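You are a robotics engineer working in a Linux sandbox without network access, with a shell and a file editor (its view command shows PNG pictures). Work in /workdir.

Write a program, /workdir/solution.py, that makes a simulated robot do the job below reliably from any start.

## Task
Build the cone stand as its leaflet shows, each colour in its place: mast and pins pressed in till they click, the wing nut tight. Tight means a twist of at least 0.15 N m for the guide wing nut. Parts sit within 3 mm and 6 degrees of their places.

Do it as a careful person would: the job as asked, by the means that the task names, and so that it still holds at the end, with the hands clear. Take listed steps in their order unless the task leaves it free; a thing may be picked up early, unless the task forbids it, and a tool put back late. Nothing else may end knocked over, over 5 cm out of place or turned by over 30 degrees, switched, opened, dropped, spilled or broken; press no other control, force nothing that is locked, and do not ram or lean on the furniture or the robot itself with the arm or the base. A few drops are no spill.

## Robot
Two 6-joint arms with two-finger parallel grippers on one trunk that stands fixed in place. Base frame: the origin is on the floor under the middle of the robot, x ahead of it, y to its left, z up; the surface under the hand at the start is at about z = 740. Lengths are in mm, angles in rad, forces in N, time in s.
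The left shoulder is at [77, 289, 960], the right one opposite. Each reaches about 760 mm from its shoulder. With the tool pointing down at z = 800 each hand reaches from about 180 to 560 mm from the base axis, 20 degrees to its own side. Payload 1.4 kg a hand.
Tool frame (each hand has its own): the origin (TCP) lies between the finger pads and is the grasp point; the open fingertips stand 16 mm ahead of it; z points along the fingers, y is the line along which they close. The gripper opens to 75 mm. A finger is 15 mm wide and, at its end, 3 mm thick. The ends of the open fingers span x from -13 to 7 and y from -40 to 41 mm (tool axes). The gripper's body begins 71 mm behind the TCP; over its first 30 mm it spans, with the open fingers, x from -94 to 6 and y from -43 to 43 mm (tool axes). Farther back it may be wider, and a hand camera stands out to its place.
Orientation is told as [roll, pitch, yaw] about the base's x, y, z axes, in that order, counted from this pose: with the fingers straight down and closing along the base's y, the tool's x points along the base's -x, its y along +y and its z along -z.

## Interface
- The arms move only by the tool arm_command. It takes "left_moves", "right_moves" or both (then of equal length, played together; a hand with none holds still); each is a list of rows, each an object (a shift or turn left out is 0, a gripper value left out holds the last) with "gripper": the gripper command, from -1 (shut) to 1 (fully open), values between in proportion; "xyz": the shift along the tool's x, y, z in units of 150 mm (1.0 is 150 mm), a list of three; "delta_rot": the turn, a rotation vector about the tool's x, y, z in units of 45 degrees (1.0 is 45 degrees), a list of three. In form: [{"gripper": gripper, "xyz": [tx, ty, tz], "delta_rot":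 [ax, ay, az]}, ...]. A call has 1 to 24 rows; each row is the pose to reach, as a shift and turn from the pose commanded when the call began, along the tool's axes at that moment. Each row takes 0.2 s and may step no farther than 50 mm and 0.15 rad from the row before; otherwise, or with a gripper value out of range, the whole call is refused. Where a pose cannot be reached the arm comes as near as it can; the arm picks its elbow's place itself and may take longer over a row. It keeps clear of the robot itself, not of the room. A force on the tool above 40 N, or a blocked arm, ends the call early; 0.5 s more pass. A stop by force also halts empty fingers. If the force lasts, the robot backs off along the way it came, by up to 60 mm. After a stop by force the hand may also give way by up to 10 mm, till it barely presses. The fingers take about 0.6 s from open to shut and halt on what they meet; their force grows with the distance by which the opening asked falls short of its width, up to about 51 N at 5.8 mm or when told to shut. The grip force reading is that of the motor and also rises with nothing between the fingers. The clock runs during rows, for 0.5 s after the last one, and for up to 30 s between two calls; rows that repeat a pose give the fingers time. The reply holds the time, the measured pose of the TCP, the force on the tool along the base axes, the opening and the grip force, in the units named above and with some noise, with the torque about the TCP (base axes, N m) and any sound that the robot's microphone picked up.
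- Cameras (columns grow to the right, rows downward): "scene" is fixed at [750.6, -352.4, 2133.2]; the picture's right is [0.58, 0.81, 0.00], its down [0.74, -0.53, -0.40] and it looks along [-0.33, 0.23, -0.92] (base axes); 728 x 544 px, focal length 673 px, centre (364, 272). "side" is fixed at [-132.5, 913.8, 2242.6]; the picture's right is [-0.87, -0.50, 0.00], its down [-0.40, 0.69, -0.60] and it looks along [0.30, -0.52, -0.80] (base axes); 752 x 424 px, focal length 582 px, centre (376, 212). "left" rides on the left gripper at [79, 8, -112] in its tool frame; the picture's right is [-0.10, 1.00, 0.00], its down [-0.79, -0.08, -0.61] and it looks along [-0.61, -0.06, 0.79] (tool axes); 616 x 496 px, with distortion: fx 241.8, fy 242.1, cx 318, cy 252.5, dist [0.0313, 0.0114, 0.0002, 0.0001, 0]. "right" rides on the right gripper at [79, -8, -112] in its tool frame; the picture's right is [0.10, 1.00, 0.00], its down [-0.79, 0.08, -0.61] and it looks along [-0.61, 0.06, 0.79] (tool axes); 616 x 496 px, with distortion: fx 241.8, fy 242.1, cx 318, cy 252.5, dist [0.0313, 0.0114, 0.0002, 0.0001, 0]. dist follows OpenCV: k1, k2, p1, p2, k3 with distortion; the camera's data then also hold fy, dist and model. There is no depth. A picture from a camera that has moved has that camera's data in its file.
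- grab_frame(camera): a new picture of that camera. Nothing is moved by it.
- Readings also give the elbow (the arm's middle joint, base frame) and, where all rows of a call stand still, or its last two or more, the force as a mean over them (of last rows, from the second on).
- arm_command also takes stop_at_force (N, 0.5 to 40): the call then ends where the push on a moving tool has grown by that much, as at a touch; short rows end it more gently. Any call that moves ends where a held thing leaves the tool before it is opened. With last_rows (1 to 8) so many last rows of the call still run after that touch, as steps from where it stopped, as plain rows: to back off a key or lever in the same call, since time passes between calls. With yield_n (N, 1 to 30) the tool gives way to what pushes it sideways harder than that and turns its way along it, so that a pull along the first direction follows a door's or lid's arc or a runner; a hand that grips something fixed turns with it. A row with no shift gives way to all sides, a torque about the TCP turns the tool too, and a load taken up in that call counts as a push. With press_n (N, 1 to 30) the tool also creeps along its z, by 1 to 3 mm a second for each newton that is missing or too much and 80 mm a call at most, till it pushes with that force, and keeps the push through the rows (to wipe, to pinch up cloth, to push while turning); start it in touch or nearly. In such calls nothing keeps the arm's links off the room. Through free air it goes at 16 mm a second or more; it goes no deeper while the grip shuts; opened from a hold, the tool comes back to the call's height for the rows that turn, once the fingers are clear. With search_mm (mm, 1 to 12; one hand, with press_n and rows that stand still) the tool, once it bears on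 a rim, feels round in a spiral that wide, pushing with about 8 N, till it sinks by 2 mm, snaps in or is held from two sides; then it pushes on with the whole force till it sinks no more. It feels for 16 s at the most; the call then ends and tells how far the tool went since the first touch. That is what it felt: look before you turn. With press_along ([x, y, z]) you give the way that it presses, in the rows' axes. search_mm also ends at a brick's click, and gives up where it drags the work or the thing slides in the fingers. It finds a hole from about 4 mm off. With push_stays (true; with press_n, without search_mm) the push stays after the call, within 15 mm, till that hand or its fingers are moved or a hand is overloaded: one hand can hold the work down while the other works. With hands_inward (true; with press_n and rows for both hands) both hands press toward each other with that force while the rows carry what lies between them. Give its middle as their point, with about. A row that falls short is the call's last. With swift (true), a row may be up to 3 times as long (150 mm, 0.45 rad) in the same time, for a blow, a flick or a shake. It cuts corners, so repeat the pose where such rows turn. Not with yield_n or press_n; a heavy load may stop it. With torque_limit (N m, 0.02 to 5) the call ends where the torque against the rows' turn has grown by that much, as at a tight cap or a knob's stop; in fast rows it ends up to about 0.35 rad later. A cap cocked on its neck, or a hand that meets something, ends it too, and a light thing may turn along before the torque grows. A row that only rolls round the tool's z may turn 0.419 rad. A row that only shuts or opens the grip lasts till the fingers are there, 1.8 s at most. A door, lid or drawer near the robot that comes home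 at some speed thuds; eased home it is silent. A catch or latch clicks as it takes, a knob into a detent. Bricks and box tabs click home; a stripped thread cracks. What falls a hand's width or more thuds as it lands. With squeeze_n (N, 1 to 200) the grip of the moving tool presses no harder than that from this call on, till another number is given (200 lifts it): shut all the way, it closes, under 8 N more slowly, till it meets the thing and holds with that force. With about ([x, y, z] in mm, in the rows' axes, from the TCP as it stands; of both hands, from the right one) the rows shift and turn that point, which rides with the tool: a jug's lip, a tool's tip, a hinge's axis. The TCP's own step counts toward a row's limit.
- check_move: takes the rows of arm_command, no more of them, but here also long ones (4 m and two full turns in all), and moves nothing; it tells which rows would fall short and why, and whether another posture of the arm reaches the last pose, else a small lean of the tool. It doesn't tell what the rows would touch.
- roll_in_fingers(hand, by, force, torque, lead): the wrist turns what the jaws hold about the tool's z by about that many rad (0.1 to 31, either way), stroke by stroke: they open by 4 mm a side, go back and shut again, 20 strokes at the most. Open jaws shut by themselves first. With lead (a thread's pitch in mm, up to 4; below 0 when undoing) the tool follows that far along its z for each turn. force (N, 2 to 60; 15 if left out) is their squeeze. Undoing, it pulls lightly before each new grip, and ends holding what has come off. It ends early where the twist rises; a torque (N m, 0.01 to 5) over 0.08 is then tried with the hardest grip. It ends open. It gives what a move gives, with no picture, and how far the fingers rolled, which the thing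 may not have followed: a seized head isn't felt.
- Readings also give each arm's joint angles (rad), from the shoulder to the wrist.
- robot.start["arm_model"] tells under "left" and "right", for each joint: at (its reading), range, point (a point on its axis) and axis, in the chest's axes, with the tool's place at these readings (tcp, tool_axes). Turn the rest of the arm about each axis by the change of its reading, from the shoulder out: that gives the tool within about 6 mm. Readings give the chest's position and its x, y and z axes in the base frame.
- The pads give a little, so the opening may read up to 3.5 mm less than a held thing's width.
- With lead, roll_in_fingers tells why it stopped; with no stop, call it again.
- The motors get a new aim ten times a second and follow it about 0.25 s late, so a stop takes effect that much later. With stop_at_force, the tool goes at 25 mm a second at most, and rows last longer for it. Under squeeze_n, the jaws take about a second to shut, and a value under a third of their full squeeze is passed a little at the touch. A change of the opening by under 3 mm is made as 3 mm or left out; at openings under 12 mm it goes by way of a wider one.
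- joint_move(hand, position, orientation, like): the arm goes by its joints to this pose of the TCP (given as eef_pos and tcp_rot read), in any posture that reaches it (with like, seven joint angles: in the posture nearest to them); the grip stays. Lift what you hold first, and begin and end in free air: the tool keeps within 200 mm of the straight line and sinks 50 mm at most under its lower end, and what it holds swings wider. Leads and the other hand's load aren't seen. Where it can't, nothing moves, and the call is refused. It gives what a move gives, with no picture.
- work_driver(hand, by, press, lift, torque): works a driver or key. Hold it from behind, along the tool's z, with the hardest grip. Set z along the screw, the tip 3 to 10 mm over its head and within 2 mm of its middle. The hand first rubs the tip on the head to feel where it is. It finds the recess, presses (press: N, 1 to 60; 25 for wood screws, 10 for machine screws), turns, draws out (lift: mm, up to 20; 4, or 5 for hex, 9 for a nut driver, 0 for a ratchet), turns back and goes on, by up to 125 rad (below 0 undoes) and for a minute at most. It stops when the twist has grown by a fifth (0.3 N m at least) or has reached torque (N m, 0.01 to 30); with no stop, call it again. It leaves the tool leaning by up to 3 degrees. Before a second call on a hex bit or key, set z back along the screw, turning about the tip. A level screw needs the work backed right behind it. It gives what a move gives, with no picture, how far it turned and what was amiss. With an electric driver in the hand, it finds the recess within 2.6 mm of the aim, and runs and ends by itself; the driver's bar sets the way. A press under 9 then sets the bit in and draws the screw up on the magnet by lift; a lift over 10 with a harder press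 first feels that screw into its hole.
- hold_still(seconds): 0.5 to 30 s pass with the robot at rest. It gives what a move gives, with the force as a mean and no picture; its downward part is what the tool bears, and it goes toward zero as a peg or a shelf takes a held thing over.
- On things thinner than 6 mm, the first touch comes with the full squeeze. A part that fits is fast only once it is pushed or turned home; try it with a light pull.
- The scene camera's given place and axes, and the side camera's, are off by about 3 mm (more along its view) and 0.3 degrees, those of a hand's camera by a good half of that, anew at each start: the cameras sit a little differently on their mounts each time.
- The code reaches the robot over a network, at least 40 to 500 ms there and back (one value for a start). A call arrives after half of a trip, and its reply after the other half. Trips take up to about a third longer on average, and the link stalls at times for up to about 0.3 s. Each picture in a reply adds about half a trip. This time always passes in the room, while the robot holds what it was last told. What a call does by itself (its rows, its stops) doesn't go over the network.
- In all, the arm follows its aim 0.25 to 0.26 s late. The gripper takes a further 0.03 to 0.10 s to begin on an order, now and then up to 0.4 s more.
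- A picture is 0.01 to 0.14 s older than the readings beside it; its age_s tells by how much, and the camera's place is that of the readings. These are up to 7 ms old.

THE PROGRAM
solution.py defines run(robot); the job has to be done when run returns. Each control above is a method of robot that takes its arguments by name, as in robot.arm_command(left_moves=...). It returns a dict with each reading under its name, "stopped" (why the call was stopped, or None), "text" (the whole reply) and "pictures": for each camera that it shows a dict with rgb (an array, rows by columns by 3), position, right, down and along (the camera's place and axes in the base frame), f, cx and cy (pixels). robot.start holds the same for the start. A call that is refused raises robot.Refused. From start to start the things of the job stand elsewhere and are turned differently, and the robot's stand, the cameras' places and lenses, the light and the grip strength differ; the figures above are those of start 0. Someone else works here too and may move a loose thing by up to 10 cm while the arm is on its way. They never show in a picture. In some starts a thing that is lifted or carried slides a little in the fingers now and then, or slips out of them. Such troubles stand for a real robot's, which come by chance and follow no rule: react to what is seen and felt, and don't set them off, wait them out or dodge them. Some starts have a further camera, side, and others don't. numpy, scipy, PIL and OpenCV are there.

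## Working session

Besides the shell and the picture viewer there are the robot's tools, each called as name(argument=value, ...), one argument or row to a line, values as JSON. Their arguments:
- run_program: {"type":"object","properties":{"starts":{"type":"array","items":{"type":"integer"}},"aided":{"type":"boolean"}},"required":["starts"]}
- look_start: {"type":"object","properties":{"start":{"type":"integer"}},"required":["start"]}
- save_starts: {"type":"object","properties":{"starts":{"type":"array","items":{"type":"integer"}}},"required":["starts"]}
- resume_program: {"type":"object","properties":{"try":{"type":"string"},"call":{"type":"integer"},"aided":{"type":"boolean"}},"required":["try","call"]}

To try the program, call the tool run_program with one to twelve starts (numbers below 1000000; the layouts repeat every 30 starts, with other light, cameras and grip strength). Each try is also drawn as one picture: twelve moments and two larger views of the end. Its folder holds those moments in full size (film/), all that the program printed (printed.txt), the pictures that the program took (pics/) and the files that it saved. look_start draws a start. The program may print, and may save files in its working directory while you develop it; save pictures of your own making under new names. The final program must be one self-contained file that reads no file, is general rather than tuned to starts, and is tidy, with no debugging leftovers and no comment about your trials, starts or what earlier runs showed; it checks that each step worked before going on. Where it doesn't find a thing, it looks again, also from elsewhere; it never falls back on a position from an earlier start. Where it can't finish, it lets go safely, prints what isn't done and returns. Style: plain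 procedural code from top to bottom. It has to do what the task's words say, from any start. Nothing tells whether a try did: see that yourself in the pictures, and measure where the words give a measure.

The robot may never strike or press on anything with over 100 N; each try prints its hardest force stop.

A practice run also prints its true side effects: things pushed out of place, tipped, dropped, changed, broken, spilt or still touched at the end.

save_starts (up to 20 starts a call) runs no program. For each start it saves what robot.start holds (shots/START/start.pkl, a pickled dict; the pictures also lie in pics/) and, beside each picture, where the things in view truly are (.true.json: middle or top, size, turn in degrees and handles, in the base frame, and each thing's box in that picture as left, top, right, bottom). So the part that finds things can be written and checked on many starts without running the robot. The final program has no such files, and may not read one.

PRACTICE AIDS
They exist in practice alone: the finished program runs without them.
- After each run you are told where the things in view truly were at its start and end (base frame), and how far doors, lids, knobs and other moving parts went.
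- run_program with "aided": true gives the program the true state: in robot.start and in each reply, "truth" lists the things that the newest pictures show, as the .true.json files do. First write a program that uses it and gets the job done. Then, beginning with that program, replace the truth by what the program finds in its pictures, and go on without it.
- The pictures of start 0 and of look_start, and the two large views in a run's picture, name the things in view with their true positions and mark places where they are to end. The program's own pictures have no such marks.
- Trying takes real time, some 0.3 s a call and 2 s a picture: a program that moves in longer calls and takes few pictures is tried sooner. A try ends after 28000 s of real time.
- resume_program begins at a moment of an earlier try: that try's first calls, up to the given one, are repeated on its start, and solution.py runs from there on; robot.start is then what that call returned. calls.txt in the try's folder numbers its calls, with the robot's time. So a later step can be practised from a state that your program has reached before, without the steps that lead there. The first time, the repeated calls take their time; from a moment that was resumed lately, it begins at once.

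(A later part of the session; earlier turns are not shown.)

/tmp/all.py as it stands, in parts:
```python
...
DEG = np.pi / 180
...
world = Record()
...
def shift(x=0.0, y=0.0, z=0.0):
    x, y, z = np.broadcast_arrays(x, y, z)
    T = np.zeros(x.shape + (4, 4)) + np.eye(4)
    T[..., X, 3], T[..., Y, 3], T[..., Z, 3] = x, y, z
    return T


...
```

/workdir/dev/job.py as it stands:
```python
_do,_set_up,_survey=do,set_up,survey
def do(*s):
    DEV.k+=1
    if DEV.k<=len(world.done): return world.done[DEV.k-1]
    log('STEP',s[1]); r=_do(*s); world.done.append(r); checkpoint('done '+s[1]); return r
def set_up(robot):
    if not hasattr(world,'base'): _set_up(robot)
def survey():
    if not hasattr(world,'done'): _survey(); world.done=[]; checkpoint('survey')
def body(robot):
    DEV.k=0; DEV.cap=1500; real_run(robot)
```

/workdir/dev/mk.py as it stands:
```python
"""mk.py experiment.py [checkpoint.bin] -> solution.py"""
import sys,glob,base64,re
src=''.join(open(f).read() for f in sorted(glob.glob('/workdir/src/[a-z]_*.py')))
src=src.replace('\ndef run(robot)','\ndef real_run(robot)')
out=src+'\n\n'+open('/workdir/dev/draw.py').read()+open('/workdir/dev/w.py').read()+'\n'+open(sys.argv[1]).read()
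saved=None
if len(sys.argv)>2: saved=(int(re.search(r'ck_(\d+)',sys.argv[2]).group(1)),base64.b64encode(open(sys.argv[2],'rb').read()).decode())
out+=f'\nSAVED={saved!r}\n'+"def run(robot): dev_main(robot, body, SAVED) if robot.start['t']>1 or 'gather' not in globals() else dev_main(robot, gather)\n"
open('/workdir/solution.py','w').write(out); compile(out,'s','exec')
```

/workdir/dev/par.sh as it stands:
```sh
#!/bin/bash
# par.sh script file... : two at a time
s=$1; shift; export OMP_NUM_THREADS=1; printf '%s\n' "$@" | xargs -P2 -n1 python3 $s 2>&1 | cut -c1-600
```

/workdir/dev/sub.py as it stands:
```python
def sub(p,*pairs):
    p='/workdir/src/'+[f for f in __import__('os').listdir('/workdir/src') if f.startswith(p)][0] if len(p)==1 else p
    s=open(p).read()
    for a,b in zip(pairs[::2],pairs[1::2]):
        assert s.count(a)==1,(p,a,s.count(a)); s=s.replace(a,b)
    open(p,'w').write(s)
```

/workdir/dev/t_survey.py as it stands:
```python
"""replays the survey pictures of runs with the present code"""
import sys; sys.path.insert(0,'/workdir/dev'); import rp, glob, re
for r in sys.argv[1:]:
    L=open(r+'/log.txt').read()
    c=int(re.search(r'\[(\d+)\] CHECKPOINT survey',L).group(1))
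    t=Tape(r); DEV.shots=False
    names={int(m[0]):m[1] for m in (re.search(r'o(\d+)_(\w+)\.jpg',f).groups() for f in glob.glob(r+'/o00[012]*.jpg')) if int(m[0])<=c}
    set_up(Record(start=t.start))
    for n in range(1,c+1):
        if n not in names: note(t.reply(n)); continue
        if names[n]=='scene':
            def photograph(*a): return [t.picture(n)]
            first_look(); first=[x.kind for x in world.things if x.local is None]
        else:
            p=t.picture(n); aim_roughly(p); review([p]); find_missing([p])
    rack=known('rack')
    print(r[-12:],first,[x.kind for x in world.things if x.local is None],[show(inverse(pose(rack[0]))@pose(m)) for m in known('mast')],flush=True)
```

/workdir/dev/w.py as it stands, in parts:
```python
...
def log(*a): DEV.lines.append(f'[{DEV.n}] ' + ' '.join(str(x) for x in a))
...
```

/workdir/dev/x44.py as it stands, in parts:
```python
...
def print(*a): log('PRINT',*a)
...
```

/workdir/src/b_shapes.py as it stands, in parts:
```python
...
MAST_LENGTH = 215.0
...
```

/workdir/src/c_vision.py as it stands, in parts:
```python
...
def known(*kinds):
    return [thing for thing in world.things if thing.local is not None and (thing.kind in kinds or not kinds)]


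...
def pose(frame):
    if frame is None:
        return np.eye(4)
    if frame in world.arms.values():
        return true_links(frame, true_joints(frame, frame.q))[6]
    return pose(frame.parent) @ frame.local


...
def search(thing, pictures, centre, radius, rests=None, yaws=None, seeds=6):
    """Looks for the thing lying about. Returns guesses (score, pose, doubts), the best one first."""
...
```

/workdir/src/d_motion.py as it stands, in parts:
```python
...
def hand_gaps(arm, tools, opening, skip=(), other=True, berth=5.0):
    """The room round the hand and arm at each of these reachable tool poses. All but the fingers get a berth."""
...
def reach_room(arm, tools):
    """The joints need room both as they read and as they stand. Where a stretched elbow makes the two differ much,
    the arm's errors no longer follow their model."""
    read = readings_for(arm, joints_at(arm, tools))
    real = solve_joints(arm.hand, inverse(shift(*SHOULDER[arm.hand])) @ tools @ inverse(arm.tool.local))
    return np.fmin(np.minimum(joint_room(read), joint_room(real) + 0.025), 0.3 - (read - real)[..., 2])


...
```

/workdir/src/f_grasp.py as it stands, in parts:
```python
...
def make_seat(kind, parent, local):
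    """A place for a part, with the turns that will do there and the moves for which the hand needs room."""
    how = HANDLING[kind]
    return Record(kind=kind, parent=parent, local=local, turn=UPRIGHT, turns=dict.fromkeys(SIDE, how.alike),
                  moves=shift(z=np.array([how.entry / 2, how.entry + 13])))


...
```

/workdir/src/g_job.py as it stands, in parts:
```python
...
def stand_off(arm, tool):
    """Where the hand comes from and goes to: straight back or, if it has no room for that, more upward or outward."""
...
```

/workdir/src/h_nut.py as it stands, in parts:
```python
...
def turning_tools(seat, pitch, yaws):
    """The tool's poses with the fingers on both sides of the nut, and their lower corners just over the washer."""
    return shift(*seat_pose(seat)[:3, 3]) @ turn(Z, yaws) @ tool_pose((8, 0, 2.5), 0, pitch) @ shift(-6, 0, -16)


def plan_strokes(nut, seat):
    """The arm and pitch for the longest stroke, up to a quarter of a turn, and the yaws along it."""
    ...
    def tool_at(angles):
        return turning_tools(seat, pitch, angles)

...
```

```bash
cd /workdir && sed -i 's/Record(start=t.start)/Record(start=untape(t.start))/' dev/t_survey.py && time dev/par.sh dev/t_survey.py /workdir/runs/049_start{150,168,165} /workdir/runs/047_start{123,131,145,147,149} | tail -20
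```

```text
  File "/workdir/dev/t_survey.py", line 8, in <module>
    set_up(Record(start=untape(t.start)))
                        ~~~~~~^^^^^^^^^
  File "<string>", line 6, in untape
cv2.error: OpenCV(4.12.0) /io/opencv/modules/imgcodecs/src/loadsave.cpp:1268: error: (-215:Assertion failed) buf.checkVector(1, CV_8U) > 0 in function 'imdecode_'

Traceback (most recent call last):
  File "/workdir/dev/t_survey.py", line 8, in <module>
    set_up(Record(start=untape(t.start)))
                        ~~~~~~^^^^^^^^^
  File "<string>", line 6, in untape
cv2.error: OpenCV(4.12.0) /io/opencv/modules/imgcodecs/src/loadsave.cpp:1268: error: (-215:Assertion failed) buf.checkVector(1, CV_8U) > 0 in function 'imdecode_'

Traceback (most recent call last):
  File "/workdir/dev/t_survey.py", line 8, in <module>
    set_up(Record(start=untape(t.start)))
                        ~~~~~~^^^^^^^^^
  File "<string>", line 6, in untape
cv2.error: OpenCV(4.12.0) /io/opencv/modules/imgcodecs/src/loadsave.cpp:1268: error: (-215:Assertion failed) buf.checkVector(1, CV_8U) > 0 in function 'imdecode_'

real	0m2.528s
user	0m3.863s
sys	0m0.810s
```

```bash
cd /workdir && sed -i 's/Record(start=untape(t.start))/Record(start=t.start)/' dev/t_survey.py && time dev/par.sh dev/t_survey.py /workdir/runs/049_start{150,168,165} /workdir/runs/047_start{123,131,145,147,149} | tail -12
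```

```text
049_start150 ['nut'] ['nut'] ['[-49.4 140.6  16.9] [90.  -0.3  0. ]']
049_start168 ['nut', 'mast'] ['nut', 'mast'] []
049_start165 ['nut'] ['nut'] ['[ -49.3 -116.5   17. ] [ 90.    0.3 179.9]']
047_start123 ['nut'] ['nut'] ['[-58.1 118.3  16.9] [89.9  0.2 -0.2]']
047_start131 ['nut'] ['nut'] ['[-48.  134.1  17.1] [90.  -0.2 -0.2]']
047_start145 ['nut'] ['nut'] ['[ -49.8 -115.7   17.1] [ 90.1   0.3 179.7]']
047_start147 ['nut'] ['nut'] ['[-55.4 117.8  17. ] [90.  -0.  -0.1]']
047_start149 ['nut'] ['nut'] ['[ -48.9 -117.8   16.9] [  89.8    0.4 -179.2]']
real	1m0.684s
user	1m54.786s
sys	0m1.290s
```

```bash
cd /workdir && python3 dev/mk.py dev/job.py && cat > /tmp/a3.py <<'EOF'
import sys; sys.path.insert(0,'/workdir/dev'); import rp, glob, re
for r in sorted(glob.glob('/workdir/runs/04[79]_*')):
    L=open(r+'/log.txt').read()
    m=re.search(r'\[(\d+)\] CHECKPOINT started',L)
    if not m: continue
    ck0(f'{r}/ck_{int(m.group(1)):04d}.bin'); world.variety=0
    nut=next(x for x in world.things if x.kind=='nut'); mast,=known('mast')
    a,p,y=plan_strokes(nut,make_seat('nut',mast,shift(0,0,MAST_LENGTH+14)))
    print(r[-3:],a.hand,round(p/DEG,1),(y[[0,-1]]/DEG).round(),'|',re.search('STROKES (.*)',L).group(1))
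EOF
OMP_NUM_THREADS=1 python3 /tmp/a3.py; python3 dev/mk.py dev/job.py runs/049_start168/ck_0922.bin; sed -n '920,924p' runs/049_start168/calls.txt | cut -c1-150
```

```text
121 right 52.5 [ 60. -30.] | right 0.60 52.5 [ 50. -40.]
123 right 52.5 [ 55. -35.] | right 0.44 52.5 [ 55. -35.]
124 right 57.5 [ 60. -30.] | right 1.00 55.0 [ 60. -30.]
126 left 57.5 [ 20. -60.] | left 0.90 57.5 [ 25. -65.]
128 left 55.0 [ 25. -65.] | left 0.61 52.5 [ 25. -65.]
134 right 52.5 [ 60. -30.] | right 0.63 50.0 [ 60. -30.]
142 right 70.0 [ 35. -25.] | right 3.20 57.5 [ 60. -10.]
147 right 52.5 [ 60. -30.] | right 0.55 52.5 [ 75. -15.]
150 right 52.5 [ 60. -30.] | right 0.46 52.5 [ 60. -30.]
152 right 57.5 [ 70. -15.] | right 0.85 57.5 [ 75. -15.]
155 right 55.0 [ 65. -25.] | right 0.48 52.5 [ 65. -25.]
157 right 52.5 [ 75. -15.] | right 0.45 52.5 [ 75. -15.]
159 left 55.0 [ 15. -75.] | left 0.49 52.5 [ 15. -75.]
162 right 57.5 [ 60. -25.] | right 0.83 57.5 [ 65. -25.]
163 right 57.5 [ 70. -20.] | right 0.84 55.0 [ 70. -20.]
165 right 52.5 [ 60. -30.] | right 0.45 52.5 [ 60. -30.]
166 left 52.5 [ 20. -70.] | left 0.46 52.5 [ 20. -70.]
167 right 57.5 [ 70. -15.] | right 1.02 57.5 [ 75. -15.]
169 right 52.5 [ 80. -10.] | right 0.52 52.5 [ 60. -30.]
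920 1470.4 s arm_command
921 1473.6 s arm_command
922 1475.8 s arm_command
923 1477.0 s arm_command
924 1478.8 s arm_command
```

```bash
cd /workdir && cat > /tmp/p1.py <<'EOF'
import sys; sys.path.insert(0,'/workdir/dev')
from sub import sub
sub('h', '''            room = np.minimum(reach_room(arm, tools), reach_room(arm, shift(z=OVER_WINGS) @ tools) + 0.02)
''', '''            room = reach_room(arm, tools)
''', '''ROUND_WINGS, OVER_WINGS = 48.0, 28.0
''', '''ROUND_WINGS = 48.0
''', 'shift(z=OVER_WINGS) @ tool_at(first)', 'stand_off(arm, tool_at(first))', 'shift(z=OVER_WINGS) @ pose(arm.tool)', 'stand_off(arm, pose(arm.tool))')
EOF
python3 /tmp/p1.py; cat >> /tmp/a3.py <<'EOF'
    a.opening=48; T=turning_tools(make_seat('nut',mast,shift(0,0,MAST_LENGTH+14)),p,y); S=np.array([stand_off(a,t) for t in T])
    print('     ',reach_room(a,S).min().round(2),hand_gaps(a,S,48,other=False).min().round(1),(S-T)[:,2,3].min().round(),(S-T)[:,2,3].max().round())
EOF
OMP_NUM_THREADS=1 python3 /tmp/a3.py | paste - - | cut -c1-130;  python3 dev/mk.py dev/job.py runs/049_start168/ck_0922.bin
```

```text
121 right 52.5 [ 60. -30.] | right 0.60 52.5 [ 50. -40.]	      0.28 11.2 24.0 24.0
123 right 52.5 [ 55. -35.] | right 0.44 52.5 [ 55. -35.]	      0.3 11.6 24.0 24.0
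124 right 55.0 [ 60. -30.] | right 1.00 55.0 [ 60. -30.]	      0.11 10.8 23.0 23.0
126 left 57.5 [ 25. -65.] | left 0.90 57.5 [ 25. -65.]	      0.16 12.3 21.0 21.0
128 left 52.5 [ 25. -65.] | left 0.61 52.5 [ 25. -65.]	      0.19 12.4 24.0 24.0
134 right 52.5 [ 55. -35.] | right 0.63 50.0 [ 60. -30.]	      0.21 11.7 24.0 24.0
142 right 57.5 [ 60. -10.] | right 3.20 57.5 [ 60. -10.]	      0.2 12.4 21.0 21.0
147 right 52.5 [ 60. -30.] | right 0.55 52.5 [ 75. -15.]	      0.31 12.1 24.0 24.0
150 right 52.5 [ 60. -30.] | right 0.46 52.5 [ 60. -30.]	      0.3 12.3 24.0 24.0
152 right 57.5 [ 75. -15.] | right 0.85 57.5 [ 75. -15.]	      0.15 12.8 21.0 21.0
155 right 52.5 [ 65. -25.] | right 0.48 52.5 [ 65. -25.]	      0.26 11.6 24.0 24.0
157 right 52.5 [ 75. -15.] | right 0.45 52.5 [ 75. -15.]	      0.28 12.1 24.0 24.0
159 left 52.5 [ 15. -75.] | left 0.49 52.5 [ 15. -75.]	      0.23 11.8 24.0 24.0
162 right 57.5 [ 65. -25.] | right 0.83 57.5 [ 65. -25.]	      0.14 10.0 21.0 21.0
163 right 55.0 [ 70. -20.] | right 0.84 55.0 [ 70. -20.]	      0.13 12.8 23.0 23.0
165 right 52.5 [ 60. -30.] | right 0.45 52.5 [ 60. -30.]	      0.33 12.0 24.0 24.0
166 left 52.5 [ 20. -70.] | left 0.46 52.5 [ 20. -70.]	      0.3 10.8 24.0 24.0
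167 right 57.5 [ 75. -15.] | right 1.02 57.5 [ 75. -15.]	      0.16 10.9 21.0 21.0
169 right 52.5 [ 60. -30.] | right 0.52 52.5 [ 60. -30.]	      0.19 11.1 24.0 24.0
```

resume_program(
  try="049_start168",
  call=922,
)

```text
start 168: the program ran to its end; ended at 1972 s after 235 calls; force stops 0; side effects: none; picture: runs/050_start168/film.png
truly, at the start (base frame, mm): stand base middle [430.0, 58.0, 762.0], turned -87.0 degrees; cone dish middle [213.0, 267.0, 748.0], turned -88.0 degrees; felt pad middle [299.0, -161.0, 760.0], turned 178.0 degrees; cone holder middle [595.0, -342.0, 765.0], turned -24.0 degrees; topstitch cone middle [377.0, 390.0, 798.0], turned 1.0 degrees; cone dish middle [355.0, 295.0, 748.0], turned 175.0 degrees; felt pad middle [297.0, -233.0, 760.0], turned 178.0 degrees; cone holder middle [407.0, -362.0, 769.0], turned 151.0 degrees; topstitch cone middle [464.0, 392.0, 798.0], turned -180.0 degrees; cone dish middle [466.0, 287.0, 748.0], turned -178.0 degrees; felt pad middle [294.0, -305.0, 760.0], turned 178.0 degrees; cone holder middle [587.0, -253.0, 765.0], turned -110.0 degrees; topstitch cone middle [231.0, 371.0, 798.0], turned 86.0 degrees; mast collar middle [305.0, -85.0, 747.0], turned -162.0 degrees; thread guide middle [274.0, 62.0, 758.0], turned -89.0 degrees; brass washer middle [217.0, -230.0, 758.0], turned 178.0 degrees
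truly, at the end (base frame, mm): stand base middle [430.0, 58.0, 762.0], turned -87.0 degrees; cone dish middle [404.0, -38.0, 776.0], turned 140.0 degrees; felt pad middle [395.0, 153.0, 774.0], turned -143.0 degrees; cone holder middle [400.0, 57.0, 809.0], turned 36.0 degrees; topstitch cone middle [395.0, 153.0, 834.0], turned -39.0 degrees; cone dish middle [395.0, 151.0, 776.0], turned 151.0 degrees; felt pad middle [400.0, 57.0, 774.0], turned -162.0 degrees; cone holder middle [404.0, -38.0, 809.0], turned -63.0 degrees; topstitch cone middle [398.0, 57.0, 834.0], turned 143.0 degrees; cone dish middle [400.0, 57.0, 776.0], turned 152.0 degrees; felt pad middle [403.0, -37.0, 774.0], turned -147.0 degrees; cone holder middle [396.0, 151.0, 809.0], turned -65.0 degrees; topstitch cone middle [404.0, -38.0, 834.0], turned 63.0 degrees; mast collar middle [475.0, 60.0, 792.0], turned -87.0 degrees; thread guide middle [439.0, 58.0, 973.0], turned -87.0 degrees; brass washer middle [475.0, 59.0, 980.0], turned -142.0 degrees
The cone stand is built.
```

```bash
cd /workdir
python3 dev/mk.py dev/job.py && tail -c 300 solution.py && dev/par.sh dev/mock2.py /workdir/runs/044_start26/ck_0018.bin /workdir/runs/044_start28/ck_0018.bin
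```

```text
(robot)
def survey():
    if not hasattr(world,'done'): _survey(); world.done=[]; checkpoint('survey')
def body(robot):
    DEV.k=0; DEV.cap=1500; real_run(robot)

SAVED=None
def run(robot): dev_main(robot, body, SAVED) if robot.start['t']>1 or 'gather' not in globals() else dev_main(robot, gather)
044_start28 cpu 20 robot 975 mas:l6/2.0 strokes19
044_start26 cpu 21 robot 972 mas:l9/1.5 col:r8/3.0 strokes19
```

```bash
cd /workdir && wc -l src/*.py solution.py && cat dev/mk.py && cat dev/job.py | head -150
```

```text
   163 src/a_geometry.py
   257 src/b_shapes.py
   733 src/c_vision.py
   309 src/d_motion.py
   271 src/e_survey.py
   228 src/f_grasp.py
   529 src/g_job.py
   230 src/h_nut.py
    52 src/i_run.py
  2879 solution.py
  5651 total
"""mk.py experiment.py [checkpoint.bin] -> solution.py"""
import sys,glob,base64,re
src=''.join(open(f).read() for f in sorted(glob.glob('/workdir/src/[a-z]_*.py')))
src=src.replace('\ndef run(robot)','\ndef real_run(robot)')
out=src+'\n\n'+open('/workdir/dev/draw.py').read()+open('/workdir/dev/w.py').read()+'\n'+open(sys.argv[1]).read()
saved=None
if len(sys.argv)>2: saved=(int(re.search(r'ck_(\d+)',sys.argv[2]).group(1)),base64.b64encode(open(sys.argv[2],'rb').read()).decode())
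out+=f'\nSAVED={saved!r}\n'+"def run(robot): dev_main(robot, body, SAVED) if robot.start['t']>1 or 'gather' not in globals() else dev_main(robot, gather)\n"
open('/workdir/solution.py','w').write(out); compile(out,'s','exec')
_do,_set_up,_survey=do,set_up,survey
def do(*s):
    DEV.k+=1
    if DEV.k<=len(world.done): return world.done[DEV.k-1]
    log('STEP',s[1]); r=_do(*s); world.done.append(r); checkpoint('done '+s[1]); return r
def set_up(robot):
    if not hasattr(world,'base'): _set_up(robot)
def survey():
    if not hasattr(world,'done'): _survey(); world.done=[]; checkpoint('survey')
def body(robot):
    DEV.k=0; DEV.cap=1500; real_run(robot)
```

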